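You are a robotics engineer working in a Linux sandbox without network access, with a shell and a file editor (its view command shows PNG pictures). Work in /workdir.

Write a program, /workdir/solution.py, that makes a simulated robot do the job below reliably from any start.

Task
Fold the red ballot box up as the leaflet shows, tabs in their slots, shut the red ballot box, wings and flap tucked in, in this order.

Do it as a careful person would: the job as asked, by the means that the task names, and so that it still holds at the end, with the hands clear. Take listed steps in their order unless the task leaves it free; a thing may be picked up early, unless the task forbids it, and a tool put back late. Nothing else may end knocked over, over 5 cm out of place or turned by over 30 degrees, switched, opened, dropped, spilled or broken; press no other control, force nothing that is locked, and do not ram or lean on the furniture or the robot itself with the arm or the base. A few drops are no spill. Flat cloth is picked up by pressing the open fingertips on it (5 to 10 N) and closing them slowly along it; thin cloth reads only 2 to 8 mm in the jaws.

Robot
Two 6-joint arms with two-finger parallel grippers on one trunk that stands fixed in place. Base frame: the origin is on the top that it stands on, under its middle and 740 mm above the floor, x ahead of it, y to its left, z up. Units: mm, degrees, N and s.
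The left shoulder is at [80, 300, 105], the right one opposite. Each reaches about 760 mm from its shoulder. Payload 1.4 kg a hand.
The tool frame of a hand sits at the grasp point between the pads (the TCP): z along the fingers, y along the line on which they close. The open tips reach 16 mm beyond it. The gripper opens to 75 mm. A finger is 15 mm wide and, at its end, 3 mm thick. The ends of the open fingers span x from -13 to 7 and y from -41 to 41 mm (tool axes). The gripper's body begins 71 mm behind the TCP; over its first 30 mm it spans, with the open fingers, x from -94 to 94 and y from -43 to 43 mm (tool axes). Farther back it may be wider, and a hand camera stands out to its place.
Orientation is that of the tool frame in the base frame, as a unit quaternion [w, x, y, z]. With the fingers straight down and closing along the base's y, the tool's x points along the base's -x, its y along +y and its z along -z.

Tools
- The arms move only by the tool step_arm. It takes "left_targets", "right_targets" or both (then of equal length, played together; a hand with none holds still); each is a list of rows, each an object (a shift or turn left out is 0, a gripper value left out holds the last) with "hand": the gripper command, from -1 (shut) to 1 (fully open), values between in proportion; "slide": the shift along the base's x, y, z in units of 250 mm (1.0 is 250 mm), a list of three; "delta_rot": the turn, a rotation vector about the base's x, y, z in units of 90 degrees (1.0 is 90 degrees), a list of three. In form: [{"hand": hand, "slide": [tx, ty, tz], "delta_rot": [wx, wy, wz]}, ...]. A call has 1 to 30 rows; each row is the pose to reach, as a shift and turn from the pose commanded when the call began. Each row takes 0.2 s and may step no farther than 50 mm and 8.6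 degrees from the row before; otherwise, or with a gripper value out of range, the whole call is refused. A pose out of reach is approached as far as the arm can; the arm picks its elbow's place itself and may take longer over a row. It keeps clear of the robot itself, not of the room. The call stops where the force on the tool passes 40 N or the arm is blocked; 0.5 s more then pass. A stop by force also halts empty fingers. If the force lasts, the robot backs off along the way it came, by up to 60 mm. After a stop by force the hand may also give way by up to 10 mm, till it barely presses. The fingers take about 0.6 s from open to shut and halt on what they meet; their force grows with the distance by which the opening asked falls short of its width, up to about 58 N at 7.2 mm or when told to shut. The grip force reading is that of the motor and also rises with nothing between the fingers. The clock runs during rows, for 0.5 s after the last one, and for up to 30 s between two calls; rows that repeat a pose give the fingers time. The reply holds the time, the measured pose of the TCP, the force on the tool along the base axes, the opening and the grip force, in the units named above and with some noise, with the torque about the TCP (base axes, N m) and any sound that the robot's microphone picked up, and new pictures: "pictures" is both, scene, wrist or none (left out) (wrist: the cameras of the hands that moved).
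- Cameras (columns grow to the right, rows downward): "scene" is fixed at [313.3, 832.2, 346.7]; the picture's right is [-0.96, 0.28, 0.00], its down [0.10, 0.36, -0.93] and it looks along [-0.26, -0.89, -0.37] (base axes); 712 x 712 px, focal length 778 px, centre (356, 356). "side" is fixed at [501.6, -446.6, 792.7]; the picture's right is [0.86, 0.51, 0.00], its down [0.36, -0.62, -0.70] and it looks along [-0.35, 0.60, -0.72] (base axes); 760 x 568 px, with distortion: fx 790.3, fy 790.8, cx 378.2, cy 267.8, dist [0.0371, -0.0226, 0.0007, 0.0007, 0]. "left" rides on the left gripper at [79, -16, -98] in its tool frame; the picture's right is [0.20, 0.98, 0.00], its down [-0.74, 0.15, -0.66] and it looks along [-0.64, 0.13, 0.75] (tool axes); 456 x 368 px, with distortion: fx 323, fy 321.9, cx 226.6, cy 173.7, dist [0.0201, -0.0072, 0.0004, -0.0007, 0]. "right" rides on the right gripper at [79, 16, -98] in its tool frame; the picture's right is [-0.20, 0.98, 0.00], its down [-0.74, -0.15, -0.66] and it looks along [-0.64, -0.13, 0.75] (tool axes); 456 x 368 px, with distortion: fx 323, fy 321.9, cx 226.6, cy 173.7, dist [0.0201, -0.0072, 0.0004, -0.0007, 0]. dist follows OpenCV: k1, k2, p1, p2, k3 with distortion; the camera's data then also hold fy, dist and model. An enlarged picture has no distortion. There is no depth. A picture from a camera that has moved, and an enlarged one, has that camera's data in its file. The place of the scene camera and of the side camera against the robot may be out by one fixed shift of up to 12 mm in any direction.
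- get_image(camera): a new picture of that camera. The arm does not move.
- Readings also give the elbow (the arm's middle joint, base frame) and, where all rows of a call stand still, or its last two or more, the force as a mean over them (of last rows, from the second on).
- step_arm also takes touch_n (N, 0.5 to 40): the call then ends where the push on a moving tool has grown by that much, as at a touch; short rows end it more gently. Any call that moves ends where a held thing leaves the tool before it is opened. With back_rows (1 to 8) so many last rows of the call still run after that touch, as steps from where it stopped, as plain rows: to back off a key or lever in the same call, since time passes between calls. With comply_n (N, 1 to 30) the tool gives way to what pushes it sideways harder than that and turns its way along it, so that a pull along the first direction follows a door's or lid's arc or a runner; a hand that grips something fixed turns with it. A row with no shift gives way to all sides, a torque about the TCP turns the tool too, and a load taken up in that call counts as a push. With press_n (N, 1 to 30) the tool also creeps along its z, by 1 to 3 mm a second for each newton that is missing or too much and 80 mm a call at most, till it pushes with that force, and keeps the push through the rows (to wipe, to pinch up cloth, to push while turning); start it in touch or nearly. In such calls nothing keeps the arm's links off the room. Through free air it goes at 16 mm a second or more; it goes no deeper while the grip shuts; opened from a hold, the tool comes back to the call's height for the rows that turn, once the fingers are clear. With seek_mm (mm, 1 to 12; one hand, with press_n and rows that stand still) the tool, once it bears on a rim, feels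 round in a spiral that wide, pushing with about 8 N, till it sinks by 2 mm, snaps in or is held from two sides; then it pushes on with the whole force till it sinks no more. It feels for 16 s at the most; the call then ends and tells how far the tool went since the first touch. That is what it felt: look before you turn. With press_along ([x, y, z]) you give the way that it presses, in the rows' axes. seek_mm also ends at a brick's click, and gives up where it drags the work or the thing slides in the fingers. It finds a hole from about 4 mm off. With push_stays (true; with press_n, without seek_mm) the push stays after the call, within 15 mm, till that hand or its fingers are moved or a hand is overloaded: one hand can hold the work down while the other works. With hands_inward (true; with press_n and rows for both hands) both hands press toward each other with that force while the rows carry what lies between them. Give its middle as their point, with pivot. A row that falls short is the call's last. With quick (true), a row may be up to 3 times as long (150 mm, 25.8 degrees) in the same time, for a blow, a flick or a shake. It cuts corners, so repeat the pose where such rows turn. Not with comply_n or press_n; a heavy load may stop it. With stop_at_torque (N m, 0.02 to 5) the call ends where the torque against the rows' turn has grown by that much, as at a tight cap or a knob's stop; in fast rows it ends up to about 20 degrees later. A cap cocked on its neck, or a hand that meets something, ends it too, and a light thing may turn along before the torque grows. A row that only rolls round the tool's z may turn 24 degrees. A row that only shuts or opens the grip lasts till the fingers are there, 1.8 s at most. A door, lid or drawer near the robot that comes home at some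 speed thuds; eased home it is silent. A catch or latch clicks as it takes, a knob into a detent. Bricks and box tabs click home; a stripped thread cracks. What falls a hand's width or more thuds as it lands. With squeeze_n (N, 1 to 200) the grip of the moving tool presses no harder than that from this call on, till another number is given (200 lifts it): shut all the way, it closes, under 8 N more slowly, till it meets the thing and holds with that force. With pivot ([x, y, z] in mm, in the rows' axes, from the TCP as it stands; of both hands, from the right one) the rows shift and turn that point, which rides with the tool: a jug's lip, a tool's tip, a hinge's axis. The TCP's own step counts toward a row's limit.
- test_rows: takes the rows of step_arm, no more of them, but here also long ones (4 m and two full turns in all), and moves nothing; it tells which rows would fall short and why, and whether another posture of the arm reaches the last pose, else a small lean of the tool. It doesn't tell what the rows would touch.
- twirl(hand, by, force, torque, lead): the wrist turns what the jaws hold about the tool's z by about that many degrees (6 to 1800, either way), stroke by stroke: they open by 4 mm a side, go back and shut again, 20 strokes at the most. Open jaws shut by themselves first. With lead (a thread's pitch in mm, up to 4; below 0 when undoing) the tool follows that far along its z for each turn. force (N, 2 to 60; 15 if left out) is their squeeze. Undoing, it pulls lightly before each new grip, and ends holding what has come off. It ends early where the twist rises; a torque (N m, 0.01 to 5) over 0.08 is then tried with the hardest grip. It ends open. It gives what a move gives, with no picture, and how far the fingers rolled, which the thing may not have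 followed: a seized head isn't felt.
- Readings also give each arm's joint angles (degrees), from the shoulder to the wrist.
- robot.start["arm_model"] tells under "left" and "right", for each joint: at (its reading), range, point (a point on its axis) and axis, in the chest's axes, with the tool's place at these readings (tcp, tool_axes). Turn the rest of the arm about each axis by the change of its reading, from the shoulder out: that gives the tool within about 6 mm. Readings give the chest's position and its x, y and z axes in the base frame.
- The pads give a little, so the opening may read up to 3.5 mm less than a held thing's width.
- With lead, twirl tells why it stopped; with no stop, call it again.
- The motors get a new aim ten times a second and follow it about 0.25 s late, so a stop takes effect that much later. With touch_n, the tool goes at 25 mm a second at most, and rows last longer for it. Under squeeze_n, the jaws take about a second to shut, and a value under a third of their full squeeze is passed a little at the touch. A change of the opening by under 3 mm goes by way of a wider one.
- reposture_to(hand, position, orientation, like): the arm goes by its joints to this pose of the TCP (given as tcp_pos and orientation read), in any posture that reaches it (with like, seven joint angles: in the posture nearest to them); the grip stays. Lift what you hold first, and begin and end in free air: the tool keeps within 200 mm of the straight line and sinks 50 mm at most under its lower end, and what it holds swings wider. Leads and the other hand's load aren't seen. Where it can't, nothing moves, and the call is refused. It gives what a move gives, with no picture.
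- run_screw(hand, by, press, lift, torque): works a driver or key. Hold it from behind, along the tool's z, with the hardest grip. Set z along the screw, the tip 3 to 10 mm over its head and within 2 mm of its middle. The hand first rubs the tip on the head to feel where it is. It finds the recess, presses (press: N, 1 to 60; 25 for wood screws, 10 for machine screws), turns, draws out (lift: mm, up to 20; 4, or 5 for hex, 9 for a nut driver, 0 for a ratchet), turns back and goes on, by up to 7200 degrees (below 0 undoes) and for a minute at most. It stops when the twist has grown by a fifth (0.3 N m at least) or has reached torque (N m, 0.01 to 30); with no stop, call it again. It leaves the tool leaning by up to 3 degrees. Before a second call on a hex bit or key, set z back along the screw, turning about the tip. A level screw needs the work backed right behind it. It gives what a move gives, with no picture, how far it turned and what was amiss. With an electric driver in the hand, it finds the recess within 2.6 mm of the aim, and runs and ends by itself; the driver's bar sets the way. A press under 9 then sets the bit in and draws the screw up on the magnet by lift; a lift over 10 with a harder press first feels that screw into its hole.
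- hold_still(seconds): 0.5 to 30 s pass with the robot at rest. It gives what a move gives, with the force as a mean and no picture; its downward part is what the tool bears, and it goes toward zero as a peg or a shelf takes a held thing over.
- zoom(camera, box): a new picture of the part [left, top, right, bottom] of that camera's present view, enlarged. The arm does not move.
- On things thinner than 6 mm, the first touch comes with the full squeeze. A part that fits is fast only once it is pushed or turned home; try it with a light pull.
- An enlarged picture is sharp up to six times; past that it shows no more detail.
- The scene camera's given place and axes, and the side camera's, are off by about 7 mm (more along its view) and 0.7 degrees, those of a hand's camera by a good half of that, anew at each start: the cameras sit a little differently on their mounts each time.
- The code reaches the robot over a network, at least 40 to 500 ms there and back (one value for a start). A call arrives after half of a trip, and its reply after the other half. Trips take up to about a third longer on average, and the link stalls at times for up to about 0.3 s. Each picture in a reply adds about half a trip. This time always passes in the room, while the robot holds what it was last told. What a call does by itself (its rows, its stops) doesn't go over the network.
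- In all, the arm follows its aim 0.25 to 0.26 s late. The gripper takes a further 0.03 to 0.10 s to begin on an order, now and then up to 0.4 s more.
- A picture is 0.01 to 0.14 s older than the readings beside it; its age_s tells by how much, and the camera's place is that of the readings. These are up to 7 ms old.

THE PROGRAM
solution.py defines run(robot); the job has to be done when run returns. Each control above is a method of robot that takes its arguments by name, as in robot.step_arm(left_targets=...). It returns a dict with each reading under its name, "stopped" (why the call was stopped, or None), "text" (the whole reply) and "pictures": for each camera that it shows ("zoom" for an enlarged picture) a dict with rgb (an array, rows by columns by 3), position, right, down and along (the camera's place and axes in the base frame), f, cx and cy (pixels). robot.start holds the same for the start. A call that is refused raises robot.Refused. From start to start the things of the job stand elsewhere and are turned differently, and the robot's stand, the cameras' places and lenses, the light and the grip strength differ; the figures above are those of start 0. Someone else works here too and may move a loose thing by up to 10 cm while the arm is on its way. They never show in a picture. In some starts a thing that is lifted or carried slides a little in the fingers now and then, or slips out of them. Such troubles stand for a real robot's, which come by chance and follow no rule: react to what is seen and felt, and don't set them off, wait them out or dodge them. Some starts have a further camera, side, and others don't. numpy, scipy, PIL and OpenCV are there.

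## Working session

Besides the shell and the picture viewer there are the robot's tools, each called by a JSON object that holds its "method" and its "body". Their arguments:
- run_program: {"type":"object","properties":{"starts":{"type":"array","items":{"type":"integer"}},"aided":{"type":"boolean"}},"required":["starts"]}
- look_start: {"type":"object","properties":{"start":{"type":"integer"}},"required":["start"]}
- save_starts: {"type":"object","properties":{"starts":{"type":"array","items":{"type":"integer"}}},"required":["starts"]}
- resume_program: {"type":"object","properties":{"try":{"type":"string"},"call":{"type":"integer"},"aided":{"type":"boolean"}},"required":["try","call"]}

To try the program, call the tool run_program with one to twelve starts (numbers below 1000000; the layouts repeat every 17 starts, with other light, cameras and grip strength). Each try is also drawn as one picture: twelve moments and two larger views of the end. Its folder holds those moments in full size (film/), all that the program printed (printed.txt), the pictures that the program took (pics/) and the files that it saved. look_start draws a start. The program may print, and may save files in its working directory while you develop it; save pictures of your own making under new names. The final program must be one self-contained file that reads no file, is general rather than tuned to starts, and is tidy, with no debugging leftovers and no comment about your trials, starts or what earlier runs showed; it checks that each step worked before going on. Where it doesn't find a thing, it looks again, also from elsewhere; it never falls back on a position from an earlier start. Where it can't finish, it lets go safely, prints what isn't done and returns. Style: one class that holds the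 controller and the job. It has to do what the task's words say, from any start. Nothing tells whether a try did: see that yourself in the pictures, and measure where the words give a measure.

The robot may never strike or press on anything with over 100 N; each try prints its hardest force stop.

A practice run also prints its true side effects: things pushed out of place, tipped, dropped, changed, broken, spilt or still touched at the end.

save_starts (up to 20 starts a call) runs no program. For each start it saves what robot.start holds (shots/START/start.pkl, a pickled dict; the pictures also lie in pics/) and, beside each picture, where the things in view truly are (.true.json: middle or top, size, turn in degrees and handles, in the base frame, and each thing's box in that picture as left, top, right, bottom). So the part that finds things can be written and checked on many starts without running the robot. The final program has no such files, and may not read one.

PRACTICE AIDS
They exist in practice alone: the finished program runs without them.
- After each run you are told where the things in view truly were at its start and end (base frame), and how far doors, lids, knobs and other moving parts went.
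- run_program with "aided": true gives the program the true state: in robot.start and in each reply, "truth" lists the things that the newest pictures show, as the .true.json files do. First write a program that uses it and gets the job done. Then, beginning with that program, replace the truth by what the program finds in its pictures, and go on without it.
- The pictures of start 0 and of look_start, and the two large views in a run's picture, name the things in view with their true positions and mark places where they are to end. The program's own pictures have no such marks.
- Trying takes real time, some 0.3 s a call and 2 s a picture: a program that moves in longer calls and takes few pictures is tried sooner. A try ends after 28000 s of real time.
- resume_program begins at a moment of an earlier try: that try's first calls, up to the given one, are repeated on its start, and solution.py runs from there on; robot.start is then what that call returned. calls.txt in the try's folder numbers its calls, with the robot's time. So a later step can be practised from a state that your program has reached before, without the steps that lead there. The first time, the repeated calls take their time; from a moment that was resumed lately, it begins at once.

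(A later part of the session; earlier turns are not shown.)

```bash
cd /workdir; cat dev/a_geo.py
```

```text
import re
from contextlib import suppress
from itertools import product
from types import SimpleNamespace

import cv2
import numpy as np
from scipy.spatial import ConvexHull
from scipy.spatial.distance import cdist
from scipy.spatial.transform import Rotation

# ---------------------------------------------------------------- rotations

def turn(x=0.0, y=0.0, z=0.0):
    """Rotation matrix of a rotation vector in degrees."""
    size = (x * x + y * y + z * z) ** 0.5
    if size < 1e-9:
        return np.eye(3)
    k = np.array([[0, -z, y], [z, 0, -x], [-y, x, 0]]) / size
    return np.eye(3) + np.sin(np.radians(size)) * k + (1 - np.cos(np.radians(size))) * k @ k


def turn_of(matrix):
    return Rotation.from_matrix(matrix).as_rotvec(degrees=True)


def unit(v):
    v = np.asarray(v, float)
    return v / np.linalg.norm(v)


def axes(z, x):
    """Axes with the given z, and x as near to the given one as can be."""
    z = unit(z)
    x = unit(x - z * (z @ x))
    return np.column_stack([x, np.cross(z, x), z])


def sind(a):
    return np.sin(np.radians(a))


def cosd(a):
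    return np.cos(np.radians(a))

# ---------------------------------------------------------------- the arms
# A tool pose is (place of the middle of the fingertips, axes).

HANDS = ("left", "right")
SIGN = {"left": 1, "right": -1}
OTHER = {"left": "right", "right": "left"}
SHOULDER = {h: np.array([60.0, 300.0 * SIGN[h], 105.0]) for h in HANDS}
LOW = np.array([-148, -88, 2, -88, 2, -118.0])
HIGH = np.array([173, 118, 175, 88, 178, 118.0])
HOME = np.array([0, 15, 82, 78, 90, 0.0])
DOWN = np.diag([-1.0, 1.0, -1.0])
TIP = 16.0                                                  # fingertips beyond the TCP
GIVE = np.degrees(1 / np.array([80, 80, 80, 10, 10, 10.0]))  # servo, degrees per N m
FLEX = np.array([0.09, 0.09, 0.08, 0.9, 1.3, 0.9])           # behind the motors, degrees per N m


def chain(hand, q):
    """Tool pose, a point on each joint's axis, and those axes."""
    s = SIGN[hand]
    r = turn(z=-s * q[0])
    p1 = SHOULDER[hand] + 20 * r[:, 0]
    side = r[:, 1]
    p2 = p1 + r @ turn(y=q[1]) @ [0, 0, 264]
    p3 = p2 + r @ turn(y=q[1] + q[2] - 90) @ [245, 0, 60]
    r = r @ turn(y=q[1] + q[2] + q[3] - 180)
    p4, ahead = p3 - 73.9 * r[:, 2], r[:, 0]
    r = r @ turn(x=s * (q[4] - 90)) @ turn(z=s * q[5])
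    return ((p4 + r @ [-44, 0, -166.4 - TIP], r @ DOWN), np.array([SHOULDER[hand], p1, p2, p3, p4, p4]),
            np.array([[0, 0, -s], side, side, side, s * ahead, s * r[:, 2]]))


def joints_for(hand, pose):
    """Joint angles for a tool pose; out of reach, those of the stretched arm."""
    s, (p, r) = SIGN[hand], pose
    wrist = p - (166.4 + TIP) * r[:, 2] - 44 * r[:, 0] - SHOULDER[hand]
    azimuth = np.degrees(np.arctan2(wrist[1], wrist[0]))
    m = turn(z=-azimuth) @ r @ DOWN
    pitch, yaw, roll = np.degrees([np.arctan2(m[0, 2], m[2, 2]), -np.arcsin(np.clip(m[1, 2], -1, 1)),
                                   np.arctan2(m[1, 0], m[1, 1])])
    out, up = np.hypot(*wrist[:2]) - 20 + 73.9 * sind(pitch), wrist[2] + 73.9 * cosd(pitch)
    fore = np.hypot(245, 60)
    bend = np.arccos(np.clip((out ** 2 + up ** 2 - 264 ** 2 - fore ** 2) / (2 * 264 * fore), -1, 1))
    shoulder = np.degrees(np.arctan2(out, up) - np.arctan2(fore * np.sin(bend), 264 + fore * np.cos(bend)))
    elbow = np.degrees(bend + np.arctan2(60, 245))
    return np.array([-s * azimuth, shoulder, elbow, (pitch - shoulder - elbow) % 360 - 180, 90 + s * yaw, s * roll])


def joint_room(q):
    return min((q - LOW).min(), (HIGH - q).min(), q[2] - 20)


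def torques(hand, q, force, at=(0, 0, 0)):
    """Joint torques (N m) of a force at a point of the tool."""
    (p, r), points, lines = chain(hand, q)
    return (np.cross(p + r @ at - points, force) * lines).sum(1) / 1000


def sag(hand, q):
    """How far the arm's own weight bends each joint."""
    (p, r), pts, lines = chain(hand, q)
    where = np.array([(pts[1] + pts[2]) / 2, (pts[2] + pts[3]) / 2,
                      (pts[3] + pts[4]) / 2 + 30 * SIGN[hand] * lines[4], pts[4] + 20 * r[:, 2],
                      p + r @ [-40, 0, -116]])
    weight = 9.81 * np.array([1.47, 0.98, 0.47, 0.4, 0.55])
    load = np.zeros(6)
    for j in range(1, 6):
        lever = weight[j - 1:] @ (where[j - 1:] - pts[j])
        load[j] = (lever[0] * lines[j, 1] - lever[1] * lines[j, 0]) / 1000
    return FLEX * load


def true_pose(hand, q, error, bent=None):
    """Where the tool is at motor angles q; error: stand shift, stand turn, joint offsets."""
    p, r = chain(hand, q + error[6:12] + (sag(hand, q) if bent is None else bent))[0]
    stand = turn(*error[3:6])
    return SHOULDER[hand] + error[:3] + stand @ (p - SHOULDER[hand]), stand @ r


def motor_angles(hand, pose, error):
    """The inverse of true_pose."""
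    stand = turn(*error[3:6]).T
    q = joints_for(hand, (SHOULDER[hand] + stand @ (pose[0] - SHOULDER[hand] - error[:3]), stand @ pose[1]))
    return q - error[6:12] - sag(hand, q - error[6:12])


def block(xs, ys, zs):
    return np.array([[x, y, z] for x in xs for y in ys for z in zs], float)


# One finger, from its tip back: (z, how far it reaches toward -x, thickness).
FINGER = [(0, -6, 2), (-20, -23, 5.5), (-50, -50, 17), (-68, -88, 26), (-87, -92, 26)]
FINGER_BLOCKS = [np.vstack([block((x, 7), (0, t), (z,)) for z, x, t in pair]) for pair in zip(FINGER, FINGER[1:])]
PALM = block((-94, 12), (-48, 48), (-87, -117))
FINGER_HULLS = [ConvexHull(b).equations for b in FINGER_BLOCKS]
PALM_HULL = ConvexHull(PALM).equations
# The mast and the plates under the arms, as rods (end, end, radius).
STAND = ([((0, 0, 5), (0, 0, 35), 52), ((0, 0, 50), (0, 0, 85), 38), ((0, 0, 80), (-170, 0, 650), 22)]
         + [((x, 211 * s, 44), (x, 389 * s, 44), 14) for x in (41, 62, 83) for s in (1, -1)])


def arm_rods(hand, q, error):
    """The arm behind the palm as rods (end, end, radius)."""
    (p, r), pts, lines = chain(hand, q + error[6:12])
    side, ahead, y = lines[1], SIGN[hand] * lines[4], -16 * SIGN[hand]
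    knee = pts[2] + turn(*(side * -63)) @ unit(pts[3] - pts[2]) * 60
    rods = [(pts[0] - [0, 0, 100], pts[0], 42), (pts[1] - 15 * side, pts[1] + 15 * side, 46), (pts[1], pts[2], 42),
            (pts[2] - 28 * side, pts[2] + 28 * side, 52), (pts[2], knee, 56), (knee, pts[3], 44),
            (pts[3] - 12 * side, pts[3] + 12 * side, 42), (pts[3], pts[4], 38), (pts[4], pts[4] + 75 * ahead, 40),
            (p + r @ [-44, 0, -125], pts[4], 32), (p + r @ [-20, 0, -141], p + r @ [80, y, -124], 7),
            (p + r @ [85, y, -121], p + r @ [87, y, -123], 19)]
    stand = turn(*error[3:6])
    return [(*(SHOULDER[hand] + error[:3] + stand @ (e - SHOULDER[hand]) for e in (a, b)), size) for a, b, size in rods]


def balls_of(rods):
    """Rods as rows of (x, y, z, radius)."""
    ends = np.array([[[*a, size], [*b, size]] for a, b, size in rods], float)
    counts = 1 + (np.linalg.norm(ends[:, 1] - ends[:, 0], axis=1) / ends[:, 0, 3].clip(15)).astype(int)
    return np.vstack([a + np.arange(n + 1)[:, None] / n * (b - a) for (a, b), n in zip(ends, counts)])


FINGER_SKIN = np.array([[x, y, -z] for z in (0, 7, 14, 21, 30, 40, 50, 59, 68, 78)
                        for reach, thick in [[np.interp(z, [-f[0] for f in FINGER], [f[k] for f in FINGER]) for k in (1, 2)]]
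                        for x in np.linspace(reach, 6.5, 2 + int(-reach / 14)) for y in (0, thick)])
BLADE_SKIN = np.array([[x, y, -z] for z in range(0, 69, 2)
                       for reach, thick in [[np.interp(z, [-f[0] for f in FINGER], [f[k] for f in FINGER]) for k in (1, 2)]]
                       for x in (reach, 6.5) for y in (-thick, thick)])
PALM_SKIN = block(np.linspace(-94, 12, 7), np.linspace(-48, 48, 7), (-87, -117))
STAND_BALLS = balls_of(STAND)
NO_ARM = (np.array([[0, 0, 1e4, 0]]),) * 2


def hand_skin(pose, opening):
    """Points on fingers and palm as rows of (x, y, z, 0)."""
    finger = FINGER_SKIN + [0, opening / 2, 0]
    points = np.vstack([finger, finger * [1, -1, 1], PALM_SKIN]) @ pose[1].T + pose[0]
    return np.column_stack([points, np.zeros(len(points))])


def gap(a, b):
    """Least distance between two sets of balls."""
    return (cdist(a[:, :3], b[:, :3]) - a[:, 3:] - b[:, 3]).min()


def arm_shape(hand, q, opening, error):
    """Balls that cover an arm: its root, its forearm, and its hand with the wrist."""
    rods = arm_rods(hand, q, error)
    return (balls_of(rods[:3]), balls_of(rods[3:6]),
            np.vstack([hand_skin(true_pose(hand, q, error, 0), opening), balls_of(rods[6:])]))


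SWEEP = np.array([6, 6, 5.5, 4.5, 3.5, 1.8])  # about how far the hand goes, mm per degree of each joint


def free_way(start, goal, is_free):
    """Joint angles to pass on a free way from start to goal (two growing trees, then short cuts), or None."""
    random = np.random.default_rng(0)

    def reach(a, b, most=np.inf):
        """How far it is free from a toward b."""
        count = int(np.linalg.norm((b - a) * SWEEP) / 11) + 1
        for k in range(count):
            if k >= most or not is_free(a + (b - a) * (k + 1) / count):
                return a + (b - a) * k / count
        return b

    def grow(tree, target, most):
        branch = min(tree, key=lambda way: np.linalg.norm((way[-1] - target) * SWEEP))
        end = reach(branch[-1], target, most)
        if not np.array_equal(end, branch[-1]):
            branch = branch + [end]
            tree.append(branch)
        return branch

    trees, way = [[[start]], [[goal]]], [start, goal] if reach(start, goal) is goal else None
    for k in range(0 if way else 600):
        near = start + (goal - start) * random.uniform() + random.normal(size=6) * (140 + k / 2) / SWEEP
        one = grow(trees[k % 2], np.clip(near, LOW + 4, HIGH - 4), 10)
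        two = grow(trees[1 - k % 2], one[-1], np.inf)
        if np.array_equal(one[-1], two[-1]):
            way = two + one[-2::-1] if k % 2 else one + two[-2::-1]
            break
    if way is None:
        return None
    short, k = [], 0
    while k < len(way) - 1:
        k = next(j for j in range(len(way) - 1, k, -1) if j == k + 1 or reach(way[k], way[j]) is way[j])
        short.append(way[k])
    return short


def tool_turns(leans):
    """Tool axes that lean from straight down by these angles, to all sides and with any roll."""
    return [turn(lean * cosd(side), lean * sind(side)) @ turn(z=roll) @ DOWN
            for lean in leans for side in range(0, 360, 30 if lean else 360) for roll in range(0, 360, 45)]


def blade_turns(inward, leans, slants=(0, 20, -20, 40, -40)):
    """Tool axes whose flat side faces a direction, leaning back from it and slanting across it."""
    across = np.cross(inward, (0, 0, 1))
    return [axes(cosd(slant) * (sind(lean) * np.array(inward) - [0, 0, cosd(lean)]) + sind(slant) * across, side * across)
            for lean in leans for slant in slants for side in (1, -1)]


def rod_distance(a0, a1, b0, b1):
    """Distance between segments; the arguments broadcast."""
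    u, v, w = a1 - a0, b1 - b0, a0 - b0
    uu, vv, uv, uw, vw = ((m * n).sum(-1) for m, n in ((u, u), (v, v), (u, v), (u, w), (v, w)))
    s = np.clip((uv * vw - vv * uw) / (uu * vv - uv * uv + 1e-9), 0, 1)
    t = np.clip((uv * s + vw) / (vv + 1e-9), 0, 1)
    s = np.clip((uv * t - uw) / (uu + 1e-9), 0, 1)
    return np.linalg.norm(w + s[..., None] * u - t[..., None] * v, axis=-1)

# ---------------------------------------------------------------- the box
# Box axes: x along the floor, y toward the lid, z up. Panels are given as they lie in the flat blank:
# (parent, point on the crease, direction of the crease, outline).

def both_halves(half):
    return half + [(-x, y) for x, y in half[::-1]]


def make_panels():
    ear = [(95, 59.7), (143, 59.7), (146.5, 63), (146.5, 101.5), (122, 115), (95, 117)]
    wing = [(87, 122), (96, 123), (106, 127.5), (116, 136), (126, 148), (134, 159), (141, 170), (141, 203), (87, 222)]
    flap = [(82.7, 228.7), (82.7, 266), (81.2, 273.7), (76.8, 280.1), (70.4, 284.5), (62.7, 286)]
    panels = {"floor": (None, (0, 0), (1, 0), both_halves([(98.1, -56.5), (98.1, 56.5)])),
              "front": ("floor", (0, -56.5), (-1, 0), both_halves([(95, -119.3), (95, -56.5)])),
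              "back": ("floor", (0, 56.5), (1, 0), both_halves([(95, 56.5), (95, 119.6)])),
              "lid": ("back", (0, 119.6), (1, 0), both_halves([(87.5, 119.6), (87.5, 228.7)])),
              "flap": ("lid", (0, 228.7), (1, 0), both_halves(flap))}
    for s, end in ((1, "+"), (-1, "-")):
        for name, parent, crease, outline in (
                ("front ear", "front", 95, [(x, -y) for x, y in ear]), ("back ear", "back", 95, ear),
                ("outer", "floor", 98.1, [(98.1, -57.8), (161.2, -57.8), (161.2, 57.8), (98.1, 57.8)]),
                ("top", "outer" + end, 161.2, [(161.2, -53.7), (168, -53.7), (168, 53.7), (161.2, 53.7)]),
                ("inner", "top" + end, 168, [(168, -53.7), (228.3, -51), (228.3, 51), (168, 53.7)]),
                ("wing", "lid", 87, wing)):
            panels[name + end] = (parent, (s * crease, 0), (0, -s), [(s * x, y) for x, y in outline])
    return panels


PANELS = make_panels()
NAMES = list(PANELS)
INDEX = {name: i for i, name in enumerate(NAMES)}
HOLES = {"lid": [both_halves([(45, 154.5), (45, 162.5)])],
         "front": [[(10 * cosd(a), 10 * sind(a) - 119.3) for a in range(0, 181, 30)]]}
MOMENT = {"front": 210, "back": 210, "lid": 220, "flap": 200, "outer": 130, "top": 120, "inner": 120, "wing": 110,
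          "front ear": 62, "back ear": 62}  # N mm at which a crease yields
MARK = {1: "+", -1: "-"}  # the ends of the box
HALF = 1.5  # half the card's thickness
ROLLED = (90, 85, 95, 90, 90)  # the angles of a finished side's panels


def side_panels(end):
    return [name + MARK[end] for name in ("outer", "top", "inner", "front ear", "back ear")]


def sprung(angle):
    """Where a crease comes to rest after a fold to this angle."""
    return 0.6 * angle - 4


def anticlockwise(outline):
    p = np.array(outline, float)
    q = np.roll(p, -1, 0)
    return p if (p[:, 0] * q[:, 1] - p[:, 1] * q[:, 0]).sum() > 0 else p[::-1]


def half_planes(outline):
    p = anticlockwise(outline)
    e = np.roll(p, -1, 0) - p
    n = np.column_stack([e[:, 1], -e[:, 0]]) / np.linalg.norm(e, axis=1)[:, None]
    return n.T, (n * p).sum(1)


BORDERS = [half_planes(PANELS[name][3]) for name in NAMES]
HOLE_BORDERS = [[half_planes(hole) for hole in HOLES.get(name, [])] for name in NAMES]


def on_panel(i, xy):
    normals, offsets = BORDERS[i]
    inside = (xy @ normals < offsets).all(1)
    for normals, offsets in HOLE_BORDERS[i]:
        inside &= ~(xy @ normals < offsets).all(1)
    return inside


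def rim_samples(step):
    """Rows of (panel, x, y, direction x, direction y, whether it is cut or a crease) along all edges."""
    rows = []
    for i, name in enumerate(NAMES):
        for ring in [anticlockwise(PANELS[name][3])] + [anticlockwise(h)[::-1] for h in HOLES.get(name, [])]:
            for a, b in zip(ring, np.roll(ring, -1, 0)):
                t, count = unit(b - a), max(1, round(np.linalg.norm(b - a) / step))
                for p in a + np.outer((np.arange(count) + 0.5) / count, b - a):
                    at_tab = abs(p[0]) > 228 and 17 < abs(p[1]) < 43
                    inward = np.array([[-t[1], t[0]]]) / 2
                    beyond = [k for k in range(len(NAMES)) if on_panel(k, p - inward)[0]]
                    if not at_tab and on_panel(i, p + inward)[0] and all(k < i for k in beyond):
                        rows.append([i, *p, *t, not beyond])
    return np.array(rows)


def borne_by(crease):
    """The panels that move with a crease."""
    return [crease] + [panel for name in NAMES if PANELS[name][0] == crease for panel in borne_by(name)]


RIM = rim_samples(4)
CORNERS = np.array([[i, x, y] for i, name in enumerate(NAMES) for x, y in PANELS[name][3]])
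# The state of the box: x, y, z, yaw, tilt about its x and y, then the angle of every crease.
STATE = {name: i for i, name in enumerate(["x", "y", "z", "yaw", "tilt x", "tilt y"] + NAMES[1:])}
ANYWHERE = 25  # the spread of a crease whose angle is not known


def panel_frames(state):
    """For each panel the turn and shift that take the flat blank to the base frame."""
    r, p = np.empty((len(NAMES), 3, 3)), np.empty((len(NAMES), 3))
    r[0], p[0] = turn(z=state[3]) @ turn(state[4], state[5]), state[:3] + [0, 0, HALF]
    for i, name in enumerate(NAMES[1:], 1):
        parent, (x, y), (dx, dy), _ = PANELS[name]
        j, fold = INDEX[parent], turn(dx * state[5 + i], dy * state[5 + i])
        r[i], p[i] = r[j] @ fold, p[j] + r[j] @ ([x, y, 0] - fold @ [x, y, 0])
    return r, p


def placed(frames, rows):
    """Where rows of (panel, x, y) are."""
    panel = rows[:, 0].astype(int)
    return np.einsum("nij,nj->ni", frames[0][panel, :, :2], rows[:, 1:3]) + frames[1][panel]


def first_hit(frames, origin, rays, own=-1):
    """How far along each ray the card is met, other than the ray's own panel; infinite where it is not."""
    nearest = np.full(len(rays), np.inf)
    for i, (r, p) in enumerate(zip(*frames)):
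        o, d = (origin - p) @ r, rays @ r
        t = (np.sign(o[2]) * HALF - o[2]) / np.where(abs(d[:, 2]) < 1e-9, 1e-9, d[:, 2])
        met = (t > 0) & (t < nearest) & (own != i) & on_panel(i, o[:2] + t[:, None] * d[:, :2])
        nearest[met] = t[met]
    return nearest


def card_distance(frames, points, names=NAMES):
    """Distance of each point from the named panels."""
    nearest = np.full(len(points), np.inf)
    for i in map(INDEX.get, names):
        flat = (points - frames[1][i]) @ frames[0][i]
        beside = (flat[:, :2] @ BORDERS[i][0] - BORDERS[i][1]).max(1)
        nearest = np.minimum(nearest, np.hypot(beside.clip(0), (abs(flat[:, 2]) - HALF).clip(0)))
    return nearest



def crease_options(state, crease, spread):
    """States with a crease at any angle at which it can rest; a side wall may be curled, or caught upright."""
    roll = [STATE[name + crease[-1]] for name in ("top", "inner")
            if crease.startswith("outer") and spread[STATE[name + crease[-1]]] == ANYWHERE]
    rests = [*product(range(0, 70, 7), range(0, 131, 13)), (90, 180)] if roll else product(range(-42, 115, 5), [0])
    for angle, rolled in rests:
        option = state.copy()
        option[STATE[crease]], option[roll] = angle, rolled / 2
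        yield option
```

```bash
cd /workdir; cat dev/c_ctl.py
```

```text
class Unfinished(Exception):
    """A step of the job could not be done."""


class BallotBoxJob:
    """Controller and job: calibrates on the blank, then folds the box step by step."""

    ARM_SPREAD = np.array([9, 9, 4, 0.6, 1.2, 0.3, 1.2, 1.2, 1.2, 2.5, 2, 4, 4, 4, 4, 0.6, 0.6, 0.6])
    CAMERA_SPREAD = np.array([8, 8, 8, 0.7, 0.7, 0.7])
    VIEWS = ((80, 50), (50, 64), (92, 22))  # a hand camera's heading from straight ahead, and its dip

    def __init__(self, robot):
        self.robot = robot
        self.reading = robot.start
        self.box = np.zeros(len(STATE))
        self.attempt = 0
        self.edge = np.inf                               # x of the table's far edge
        self.error = {h: np.zeros(18) for h in HANDS}    # stand, joint offsets, camera mount
        self.mount, self.eye, self.fixed = {}, {}, {}
        self.holder = self.handle = None                 # the hand that grips the front wall, and its pose there
        self.presser = None                              # the hand that keeps the box down by a side wall
        self.rolling = None                              # the end whose side wall is being rolled
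        self.clicks = dict.fromkeys(MARK, 0)             # how many tabs have clicked home at each end
        self.unsure = set()
        self.sent = {h: self.read_pose(h) for h in HANDS}
        self.grip = {h: 75.0 for h in HANDS}
        self.load = {h: (np.zeros(3), np.zeros(3)) for h in HANDS}    # force, and where on the tool
        for name, picture in robot.start["pictures"].items():
            view = make_view(picture, name)
            if name in HANDS:
                p, r = chain(name, np.delete(robot.start["arm_model"][name]["at"], 2))[0]
                self.mount[name], self.eye[name] = ((view.given[0] - p) @ r, r.T @ view.given[1]), view
            else:
                self.fixed[name], self.error[name] = view, np.zeros(6)

    # ------------------------------------------------------------ readings

    def call(self, control, **arguments):
        reply = getattr(self.robot, control)(**arguments)
        if "left_tcp_pos" in reply:
            self.reading = reply
        if self.rolling:
            self.clicks[self.rolling] += "".join(re.findall("heard: .*", reply["text"])).count("click")
        return reply

    @property
    def seated(self):
        """The ends whose tabs are in their slots."""
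        return [end for end in MARK if self.clicks[end] >= 2]

    def read_pose(self, hand):
        r = Rotation.from_quat(np.roll(self.reading[hand + "_orientation"], -1)).as_matrix()
        return self.reading[hand + "_tcp_pos"] + TIP * r[:, 2], r

    def joints(self, hand):
        return joints_for(hand, self.read_pose(hand))

    def pose(self, hand):
        """Where the tool truly is, bent by what it pushes with."""
        q = self.joints(hand)
        return true_pose(hand, q, self.error[hand], sag(hand, q) - FLEX * torques(hand, q, *self.load[hand]))

    def opening(self, hand):
        return self.reading[hand + "_gripper_width"]

    def force(self, hand):
        """The force on the tool along the box's axes."""
        return np.array(self.reading.get(hand + "_mean force", self.reading[hand + "_contact_force"])) @ self.box_axes()

    def box_axes(self):
        return turn(z=self.box[3])

    def to_base(self, point):
        return self.box_axes() @ point + [self.box[0], self.box[1], 0]

    def to_box(self, point):
        return (point - np.array([self.box[0], self.box[1], 0])) @ self.box_axes()

    def tip(self, hand):
        return self.to_box(self.pose(hand)[0])

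    def state(self, angles=()):
        state = self.box.copy()
        for name, value in dict(angles).items():
            state[STATE[name]] = value
        return state

    def spot(self, panel, point, angles=()):
        """Place and axes of a point of the flat blank, in the box's axes, with some creases at other angles."""
        state = np.r_[np.zeros(6), self.state(angles)[6:]]
        r, p = (part[INDEX[panel]] for part in panel_frames(state))
        return r @ point + p, r

    def angle(self, name):
        return self.box[STATE[name]]

    # ------------------------------------------------------------ motion

    def aim(self, place, r, push=(0, 0, 0), grip=None, at=(0, 0, 0), angles=(), box=None, touch=()):
        """A waypoint in the box's axes: the place for the tool's point `at`, tool axes and the force to push with.

        The box may by then have other crease angles, or stand elsewhere (x, y, z, yaw)."""
        state = self.state(angles)
        state[:4] = state[:4] if box is None else box
        b = turn(z=state[3])
        return SimpleNamespace(pose=(b @ (place - r @ at) + [*state[:2], 0], b @ r), load=(b @ push, np.array(at)),
                               grip=grip, state=state, touch=touch)

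    def moved(self, aim, by, push=0.0, grip=None):
        """An aim shifted along the box's axes, with a share of its push."""
        return SimpleNamespace(pose=(aim.pose[0] + turn(z=aim.state[3]) @ by, aim.pose[1]), state=aim.state,
                               touch=aim.touch, load=(push * aim.load[0], aim.load[1]), grip=aim.grip if grip is None else grip)

    def command(self, hand, aim):
        """The motor angles to ask for, so that the soft arm gets to an aim."""
        q = motor_angles(hand, aim.pose, self.error[hand])
        return q + (GIVE + FLEX) * torques(hand, q, *aim.load)

    def move(self, step=25.0, hold=0, **ways):
        """Takes one or both hands through their waypoints, in step with each other."""
        ways = {h: w if isinstance(w, list) else [w] for h, w in ways.items()}
        self.drive({h: [(self.command(h, a), a.grip) for a in w] for h, w in ways.items()}, step, hold)
        for hand, way in ways.items():
            self.load[hand] = way[-1].load

    def drive(self, ways, step=25.0, hold=0):
        """Plays lists of (motor angles, opening), straight in joint space between them."""
        rows, now = {h: [] for h in ways}, {h: joints_for(h, self.sent[h]) for h in ways}
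        for k in range(max(map(len, ways.values()))):
            goals = {h: (np.clip(w[min(k, len(w) - 1)][0], LOW + 1, HIGH - 1), w[min(k, len(w) - 1)][1])
                     for h, w in ways.items()}
            count = 1
            for hand, (q, _) in goals.items():
                poses = [chain(hand, now[hand] + (q - now[hand]) * t)[0] for t in np.linspace(0, 1, 5)]
                for (p0, r0), (p1, r1) in zip(poses, poses[1:]):
                    count = max(count, int(4 * max(np.linalg.norm(p1 - p0) / step,
                                                   np.linalg.norm(turn_of(r1 @ r0.T)) / 7.5) + 0.999))
            for hand, (q, grip) in goals.items():
                self.grip[hand] = self.grip[hand] if grip is None else grip
                rows[hand] += [(now[hand] + (q - now[hand]) * (i + 1) / count, self.grip[hand]) for i in range(count)]
                now[hand] = q
        rows = {h: r + r[-1:] * hold for h, r in rows.items()}
        for first in range(0, max(map(len, rows.values())), 30):
            targets = {}
            for hand, all_rows in rows.items():
                (p0, r0), part = self.sent[hand], [(chain(hand, q)[0], grip) for q, grip in all_rows[first:first + 30]]
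                targets[hand + "_targets"] = [
                    {"slide": ((p - TIP * r[:, 2] - p0 + TIP * r0[:, 2]) / 250).tolist(),
                     "delta_rot": (turn_of(r @ r0.T) / 90).tolist(), "hand": float(np.clip(grip / 37.5 - 1, -1, 1))}
                    for (p, r), grip in part]
                self.sent[hand] = part[-1][0]
            reply = self.call("step_arm", **targets)
            if reply["stopped"] or "out of reach" in reply["text"]:
                rest = {h: [(joints_for(h, self.sent[h]), None)] for h in HANDS}
                self.sent, self.unsure = {h: self.read_pose(h) for h in HANDS}, set(HANDS)
                slid = re.search(r"row (\d+) \((\w+) hand\): the held thing left", reply["text"])
                if slid and slid[2] != self.holder:
                    return self.drive({**rest, **{h: r[first + int(slid[1]) - 1:] for h, r in rows.items()}}, step)
                raise Unfinished(reply["stopped"] or "a pose was out of reach")

    def shapes(self, hand, q, opening, asked=None):
        """An arm as it truly stands, and as the robot's own guard takes it to stand."""
        return (arm_shape(hand, q, opening, self.error[hand]),
                arm_shape(hand, q if asked is None else asked, opening, np.zeros(12)))

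    def shape(self, hand):
        return [np.vstack(parts) for parts in self.shapes(hand, self.joints(hand), self.opening(hand))]

    def sweep(self, hand, way):
        """The shape of an arm all along a way."""
        along = [self.shapes(hand, motor_angles(hand, a.pose, self.error[hand]), a.grip or 0) for a in way[::-2]]
        return [np.vstack(sum(parts, ())) for parts in zip(*along)]

    def rooms(self, hand, q, opening, frames, other, touch=None, asked=None):
        """How far an arm keeps from its own root, the stand, the other arm, the table and the card.

        At work the fingers need less room, and none from the panels that they are to touch."""
        shapes = self.shapes(hand, q, opening, asked)
        own = [(gap(tool, root) + 3, gap(np.vstack([middle, tool]), STAND_BALLS) + 3, gap(np.vstack([root, middle, tool]), rest))
               for (root, middle, tool), rest in zip(shapes, other)]
        outer = np.vstack(shapes[0][:0:-1])
        size, slack = outer[:, 3], np.zeros(len(outer))
        if touch is not None:
            slack[:2 * len(FINGER_SKIN)] = np.tile(np.minimum(2.2 + FINGER_SKIN[:, 2] / 36, 1), 2)
        table = np.where(outer[:, 0] > self.edge, np.hypot(outer[:, 0] - self.edge, outer[:, 2].clip(0)), outer[:, 2])
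        card = np.minimum(card_distance(frames, outer[:, :3], [n for n in NAMES if n not in (touch or ())]) + 8 * slack,
                          card_distance(frames, outer[:, :3], touch or ()) + 35 * slack)
        return np.array([*np.min(own, 0), (table + 35 * slack - size).min(), (card - size).min()])

    def room(self, hand, way, other, floor=-np.inf):
        """The least room along a way; the count ends once it is under the floor."""
        least = np.inf
        for aim in way[-1:] + way[:-1]:
            q, asked = motor_angles(hand, aim.pose, self.error[hand]), self.command(hand, aim)
            least = min(least, 3 * joint_room(q), 3 * joint_room(asked) + 6)
            if least > floor:
                least = min(least, *self.rooms(hand, q, aim.grip or 0, panel_frames(aim.state), other, aim.touch, asked))
            if least <= floor:
                break
        return least

    def roomiest(self, hand, ways, other=None, enough=25):
        """The first of some ways that has room enough, or else the one with the most room."""
        other, best, most = self.shape(OTHER[hand]) if other is None else other, None, 3
        for way in ways:
            room = self.room(hand, way, other, most)
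            if room > most:
                best, most = way, room
            if most >= enough:
                break
        if best is None:
            raise Unfinished(f"the {hand} hand has no room to work")
        return best

    def give_way(self, hand, way):
        """Sends an idle hand home if it is near a way of the other one."""
        if gap(self.shape(hand)[0], self.sweep(OTHER[hand], way)[0]) < 70:
            self.travel(hand, HOME)

    def follow(self, hand, way, within=2.0, tries=4, offset=np.zeros(3), free=(1, 1, 1)):
        """Goes through aims and corrects, along the free axes, for what the soft arm lacks; gives the last correction."""
        way = way if isinstance(way, list) else [way]
        for k, aim in enumerate(way + way[-1:] * tries):
            self.move(hold=1, **{hand: self.moved(aim, offset, 1)})
            lack = (aim.pose[0] - self.pose(hand)[0]) @ turn(z=aim.state[3]) * free
            self.trace(hand, aim, lack, offset)
            if k >= len(way) - 1 and (np.linalg.norm(lack) < within or np.linalg.norm(self.force(hand)) > 31):
                break
            offset = np.clip(offset + 0.8 * np.clip(lack, -12, 12), -25, 25)
        return offset

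    def travel(self, hand, goal, grip=None, margin=20, hold=0):
        """Takes a hand through free air to an aim or to motor angles."""
        if isinstance(goal, SimpleNamespace):
            goal, grip = motor_angles(hand, goal.pose, self.error[hand]), goal.grip
        start, grip = joints_for(hand, self.sent[hand]), self.grip[hand] if grip is None else grip
        goal, frames, other = np.clip(goal, LOW + 1, HIGH - 1), panel_frames(self.box), self.shape(OTHER[hand])
        opening = min(grip, self.grip[hand])
        ends = [(q, self.rooms(hand, q, opening, frames, other)) for q in (start, goal)]

        def is_free(q):
            need = np.min([room - 3 + 0.15 * np.linalg.norm((q - end) * SWEEP) for end, room in ends], 0)
            return (self.rooms(hand, q, opening, frames, other) > np.minimum(need, margin)).all()

        way = free_way(start, goal, is_free)
        if way is None:
            raise Unfinished(f"there is no free way for the {hand} hand")
        self.load[hand] = np.zeros((2, 3))
        way = [start] * (2 if opening < self.grip[hand] - 10 else 0) + [q for q in way for _ in range(2)]
        self.drive({hand: [(q, opening) for q in way[:-1]] + [(goal, grip)] * (3 if grip > opening else 1)}, 45, hold)
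        if hand in self.unsure:
            self.take_over(hand, self.sent[hand])

    def take_over(self, hand, pose):
        """Sets the commanded pose, which the robot does not tell, to a known one near the hand."""
        p, r = self.sent[hand] = pose
        self.call("reposture_to", hand=hand, position=(p - TIP * r[:, 2]).tolist(),
                  orientation=np.roll(Rotation.from_matrix(r).as_quat(), 1).tolist())
        self.unsure.discard(hand)

    # ------------------------------------------------------------ looking

    def camera_pose(self, view, error=None):
        error = self.error[view.camera] if error is None else error
        if view.camera not in HANDS:
            return view.given[0] + error[:3], view.given[1] @ turn(*error[3:])
        p, r = true_pose(view.camera, view.joints[view.camera], error, view.bent)
        place, look = self.mount[view.camera]
        return p + r @ (place + error[12:15]), r @ look @ turn(*error[15:])

    def note_robot(self, view):
        """Stores with a view how the robot stood."""
        view.joints = {h: self.joints(h) for h in HANDS}
        view.openings = {h: self.opening(h) for h in HANDS}
        if view.camera in HANDS:
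            hand, (place, look) = view.camera, self.mount[view.camera]
            r = view.given[1] @ look.T
            q = view.joints[hand] = joints_for(hand, (view.given[0] - r @ place, r))
            view.bent = sag(hand, q) - FLEX * torques(hand, q, *self.load[hand])
< truncated lines 281-303 >
...@ axes(along, np.array([0, 0, 1.0])) @ camera.T
                yield [self.aim((0, 15, 40) - far * along, r, grip=75, at=place)]

    def watch(self, hand, viewpoint):
        """Takes a free hand to where its camera overlooks the box."""
        other = [balls + (0, 0, 0, 35) for balls in self.shape(OTHER[hand])]
        aim = self.roomiest(hand, self.watch_ways(hand, *viewpoint), other, 30)[0]
        if np.linalg.norm((self.command(hand, aim) - self.joints(hand)) * SWEEP) > 70:
            self.travel(hand, aim, hold=2)

    def overlook(self, viewpoint):
        """Views from the fixed cameras, and from the free hands once they are out of the way."""
        free = [hand for hand in HANDS if hand not in (self.holder, self.presser)]
        for hand in sorted(free, key=lambda h: self.tip(h)[2]):
            self.watch(hand, viewpoint)
        return [self.picture(camera) for camera in (*free, *self.fixed)]

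    def spread(self, creases):
        """How far each part of the box's state may be from what is expected; the named creases may be anywhere."""
        shift = 4 if self.presser else 10 if self.holder else 30
        spread = {**dict.fromkeys(NAMES[1:], 3), "x": shift, "y": shift, "yaw": shift / 2, "front": 0 if self.holder else 10,
                  "back": 8, "lid": 8, "back ear+": 6, "back ear-": 6, **dict.fromkeys(creases, ANYWHERE)}
        for end in self.seated:
            spread.update(dict.fromkeys(side_panels(end), 0), front=min(2, spread["front"]), back=4)
        return np.array([spread.get(name, 0) for name in STATE], float)

    def rating(self, views, state, spread):
        """How much of the red the box covers in a state, less what it covers of the rest and how unlikely the state is."""
        if state[STATE["back"]] + state[STATE["lid"]] > 183:
            return -np.inf
        frames = panel_frames(state)
        return (sum(view.votes[covered(view, view.pose, frames)].sum() for view in views)
                - 60 * np.log1p(((state - self.box) / spread.clip(1e-3)) ** 2).sum())

    def settle(self, views, state, spread):
        """Shifts the box and turns its large panels for as long as the rating rises."""
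        steps = np.diag([1, 1] + [0.5] * (len(STATE) - 2))
        moves = [steps[STATE[name]] for name in ("x", "y", "yaw", "front", "back", "lid", "flap", "back ear+", "back ear-")
                 if spread[STATE[name]] > 3 or name == "yaw"] + [steps[STATE["back"]] - steps[STATE["lid"]]]
        best = self.rating(views, state, spread)
        for size, move, side in product((24, 12, 12, 6, 6, 3, 3), moves, (1, -1)):
            while (value := self.rating(views, state + side * size * move, spread)) > best:
                state, best = state + side * size * move, value
        return state

    def scan(self, views, state, spread):
        """Tries all angles of the creases that may be anywhere; the edges tell where the red alone does not."""
        for crease in NAMES[1:]:
            if spread[STATE[crease]] < ANYWHERE or crease.startswith(("top", "inner")):
                continue
            borne = np.isin(RIM[:, 0], [INDEX[name] for name in borne_by(crease)])
            options = sorted(crease_options(state, crease, spread), key=lambda option: self.rating(views, option, spread))
            state = max([state] + options[-32:], key=lambda option: self.rating(views, option, spread) + 60 * (option is state)
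                        + sum(edge_rating(view, view.pose, panel_frames(option), RIM[borne], RIM[~borne]) for view in views))
        return state

    def fit_box(self, views, start, spread):
        """Fits the box's state to the edges in views; each camera may be off by a little."""
        n, free = len(STATE), spread == ANYWHERE
        slack = np.ravel([np.repeat((1.0, 0.2) if view.camera in HANDS else (1.0, 0.05), 3) for view in views])

        def model(x):
            frames = panel_frames(x[:n])
            return [((v.pose[0] + e[:3], v.pose[1] @ turn(*e[3:])), frames) for v, e in zip(views, x[n:].reshape(-1, 6))]

        fit = fit_edges(views, model, np.r_[start, 0 * slack], np.r_[np.where(free, start, self.box), 0 * slack],
                        np.r_[np.where(free, 6, spread), slack], (8, 5, 3, 3), 0.08)
        sought, agreed = (np.bincount(np.concatenate(panels), minlength=len(NAMES)) for panels in zip(
            *((m.sought, m.panel[agree]) for m, agree in zip(fit.matches, fit.agree))))
        fit.x, fit.agreement, fit.least = fit.x[:n], agreed.sum() / max(100, sought.sum()), ((agreed + 5) / (sought + 5)).min()
        fit.rating = self.rating(views, fit.x - np.eye(n)[STATE["lid"]], spread) + EDGE_WORTH * (agreed - 0.35 * sought).sum()
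        return fit

    def see_box(self, views, creases):
        """The best fit to some views; where the named creases do not explain them, the box or any other crease has moved."""
        for view in views:
            view.pose = self.camera_pose(view)
            view.votes = red_votes(view, view.pose, self.to_base((0, 0, 30)))
        best = None
        for loose, moved in ((creases, False), (creases, True), (NAMES[1:], False)):
            spread = self.spread(loose)
            state = self.settle(views, self.box if moved else self.scan(views, self.box, spread), spread)
            fit = self.fit_box(views, self.scan(views, state, spread), spread)
            if best is None or fit.rating > best.rating + 600:
                best = fit
            if best.agreement > 0.8 and best.least > 0.3:
                break
        return best

    def look(self, creases=()):
        """Finds how the box stands and is folded, after a step that has moved some creases, the first one above all."""
        views = []
        for end in self.seated:
            self.expect(zip(side_panels(end), ROLLED))
        for viewpoint in self.VIEWS[::-1 if "lid" in creases[:1] else 1]:
            views = [view for view in views if view.camera in HANDS] + self.overlook(viewpoint)
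            fit = self.see_box(views, creases)
            if fit.agreement > 0.75 and fit.doubt[:2].max() < 2 and all(fit.doubt[STATE[c]] < 2.2 for c in creases[:1]):
                break
        if fit.agreement < 0.55:
            raise Unfinished("the box is not to be made out")
        self.box = fit.x

    # ------------------------------------------------------------ calibration

    def find_blank(self):
        """Finds the flat blank with the fixed cameras; failing that, with the hands' cameras too."""
        for viewpoint in (None, *self.VIEWS):
            views = self.overlook(viewpoint) if viewpoint else [self.picture(camera) for camera in self.fixed]
            score, (x, y, yaw) = search_blank(views, [self.camera_pose(v) for v in views])
            self.box[[0, 1, 3]] = (x, y, yaw) if score > 0.4 else (200, 0, 90)
            if score > 0.4:
                return
        raise Unfinished("the blank is nowhere to be seen")

    def lies_still(self):
        """Whether the fixed cameras still show the blank where it was."""
        views, frames = [self.picture(camera) for camera in self.fixed], panel_frames(self.box)
        matches = [match_edges(view, self.camera_pose(view), frames, 3) for view in views]
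        return sum((abs(m.offset) < 1.5).sum() for m in matches) > 0.7 * sum(len(m.sought) for m in matches)

    def survey_aims(self, hand):
        """Varied postures from which the hand's camera sees much of the blank."""
        s, frames, random = SIGN[hand], panel_frames(self.box), np.random.default_rng(0)
        view = self.eye[hand]
        place, look = self.mount[hand]
        options = []
        for _ in range(1500):
            tip = self.to_base([random.uniform(-130, 130), random.uniform(-120, 100), random.uniform(50, 150)])
            r = (turn(z=np.degrees(np.arctan2(tip[1] - 300 * s, tip[0] - 60))) @ turn(y=random.uniform(-45, 15))
                 @ turn(x=random.uniform(-45, 45)) @ turn(z=random.uniform(-100, 100)) @ DOWN)
            q = joints_for(hand, (tip, r))
            if joint_room(q) < 10 or s * tip[1] < -70 or not self.is_roomy(hand, q):
                continue
            view.rods, view.hands = STAND, [((tip, r), 0, 5)]
            pixels = silhouette(view, (tip + r @ place, r @ look), frames, RIM[::3]).pixels
            if len(pixels) > 30:
                options.append((np.sqrt(len(pixels)) * np.linalg.det(np.cov(pixels.T)) ** 0.25, q))
            if len(options) >= 90:
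                break
        options = [q for _, q in sorted(options, key=lambda o: -o[0])[:45]]
        chosen = options[:1]
        while len(chosen) < min(8, len(options)):
            chosen.append(max(options, key=lambda q: min(np.linalg.norm((q - c) * [2, 2, 2, 1.5, 1.5, 0.6])
                                                         for c in chosen)))
        return chosen[:1] + sorted(chosen[1:], key=lambda q: q[5])

    def is_roomy(self, hand, q):
        """Whether the uncalibrated hand stays over the blank, well above it and away from the robot."""
        root, middle, tool = arm_shape(hand, q, 0, self.error[hand])
        depth = self.to_box(tool[:, :3])[:, 1]
        return ((tool[:, 2] - tool[:, 3]).min() > 40 and gap(tool, root) > 25 and depth.max() < 230
                and depth.min() > -260 and gap(np.vstack([middle, tool]), STAND_BALLS) > 40)

    def calibrate(self):
        """Finds the errors of arms and cameras, and the blank's place, from pictures of the flat blank."""
        for hand in HANDS:
            self.take_over(hand, (self.sent[hand][0] + [-20, 0, 10], self.sent[hand][1]))
        for _ in range(4):
            self.error = {name: 0 * error for name, error in self.error.items()}
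            self.find_blank()
            views, apexes = [self.picture(camera) for camera in self.fixed], []
            self.adjust(views, [], (14, 9, 5, 3))
            if all(self.survey(hand, views, apexes) for hand in HANDS) and np.median(self.adjust(views, apexes, (5, 3, 3))) > 0.7:
                return
        raise Unfinished("the arms could not be calibrated on the blank")

    def survey(self, hand, views, apexes):
        """Gathers a hand's views of the blank and of its own fingertips; tells whether they can be used."""
        for q in self.survey_aims(hand):
            with suppress(Unfinished):
                self.travel(hand, q, 0, 30, hold=2)
                self.add_view(views, self.picture(hand))
        enough = sum(view.camera == hand for view in views) > 3
        if enough:
            with suppress(Unfinished):
                apexes += self.see_fingertips(hand, views)
        self.travel(hand, HOME, 0)
        return enough and self.lies_still()

    def add_view(self, views, view):
        """Brings a hand's view into the calibration of its arm."""
        hand, pose, frames = view.camera, self.camera_pose(view), panel_frames(self.box)
        du, dv = np.degrees(picture_shift(view, pose, frames, 36 if self.error[hand].any() else 54) / view.focal)

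        def moved(x):
            return pose[0] + x[:3], pose[1] @ turn(*x[3:])

        def follow(x):
            p, r = moved(x)
            tool = r @ (self.mount[hand][1] @ turn(*self.error[hand][15:])).T
            k = HANDS.index(hand)
            view.hands[k] = ((p - tool @ (self.mount[hand][0] + self.error[hand][12:15]), tool), *view.hands[k][1:])

        fit = fit_edges([view], lambda x: [(moved(x), frames)], [0, 0, 0, dv, -du, 0], np.zeros(6),
                        np.array([10, 10, 10, 4, 4, 4.0]), (16, 12, 8, 5, 3, 3), before=follow)
        if fit.share[0] < 0.6:
            return
        views.append(view)
        view.match = match_edges(view, moved(fit.x), frames, 2)
        own = [v for v in views if v.camera == hand]

        def errors(x):
            return np.concatenate([edge_errors(v, self.camera_pose(v, x), frames, v.match) / 3 for v in own]
                                  + [x / self.ARM_SPREAD])

        x = self.error[hand].copy()
        for _ in range(3):
            base = errors(x)
            x -= np.linalg.lstsq(np.column_stack([(errors(x + d) - base) / 0.02 for d in 0.02 * np.eye(18)]), base,
                                 rcond=None)[0]
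        self.error[hand] = x

    def see_fingertips(self, hand, views):
        """Pixels of the fingertips, open and shut, seen against the plain floor of the blank."""
        end = np.sign(self.to_box(SHOULDER[hand])[0])
        aim = self.roomiest(hand, ([self.aim((10 * end, y, 42), turn(z=roll) @ axes((0, -lean, -1), (0, -1, 0)), grip=75)]
                                   for roll in (0, 180, 30, -30, 150, -150, 60, -60, 120, -120, 90, -90)
                                   for lean, y in product((0.45, 0.25), (0, -20))), enough=32)[0]
        found = []
        for grip, sides in ((75, (1, -1)), (0, (0,))):
            aim.grip = grip
            self.travel(hand, aim, hold=5)
            view = self.picture(hand)
            views.append(view)
            p, r = self.pose(hand)
            for side in sides:
                point = np.array([5.7, side * (self.opening(hand) / 2 + 1.1), -0.5])
                guess, behind = project(view, self.camera_pose(view), p + np.array([point, point - [0, 0, 8]]) @ r.T)
                apex = finger_apex(view, guess, unit(guess - behind))
                if apex is not None:
                    found.append((view, point, apex))
        return found

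    def adjust(self, views, apexes, reaches):
        """One fit of the blank's place and all errors to all views; gives the share of the outline found in each."""
        names = sorted({v.camera for v in views})
        spreads = [self.ARM_SPREAD if c in HANDS else self.CAMERA_SPREAD for c in names]
        cuts = np.cumsum([3] + [len(s) for s in spreads])

        def errors_of(x):
            return {**self.error, **dict(zip(names, np.split(x, cuts)[1:]))}

        def model(x):
            state, errors = np.zeros(len(STATE)), errors_of(x)
            state[[0, 1, 3]] = x[:3]
            frames = panel_frames(state)
            return [(self.camera_pose(v, errors[v.camera]), frames) for v in views]

        def apex_errors(x):
            out = [np.zeros(0)]
            for view, point, pixel in apexes:
                error, (place, look) = errors_of(x)[view.camera], self.mount[view.camera]
                out.append((project(view, (place + error[12:15], look @ turn(*error[15:])), point) - pixel) / 0.5)
            return np.concatenate(out)

        def mask(x):
            for view in views:
                self.mask_robot(view, errors_of(x))

        x = np.concatenate([self.box[[0, 1, 3]]] + [self.error[c] for c in names])
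        fit = fit_edges(views, model, x, np.r_[x[:3], np.zeros(len(x) - 3)], np.concatenate([[50, 50, 20]] + spreads),
                        reaches, extra=apex_errors, before=mask)
        self.box[[0, 1, 3]], self.error = fit.x[:3], errors_of(fit.x)
        return fit.share
```

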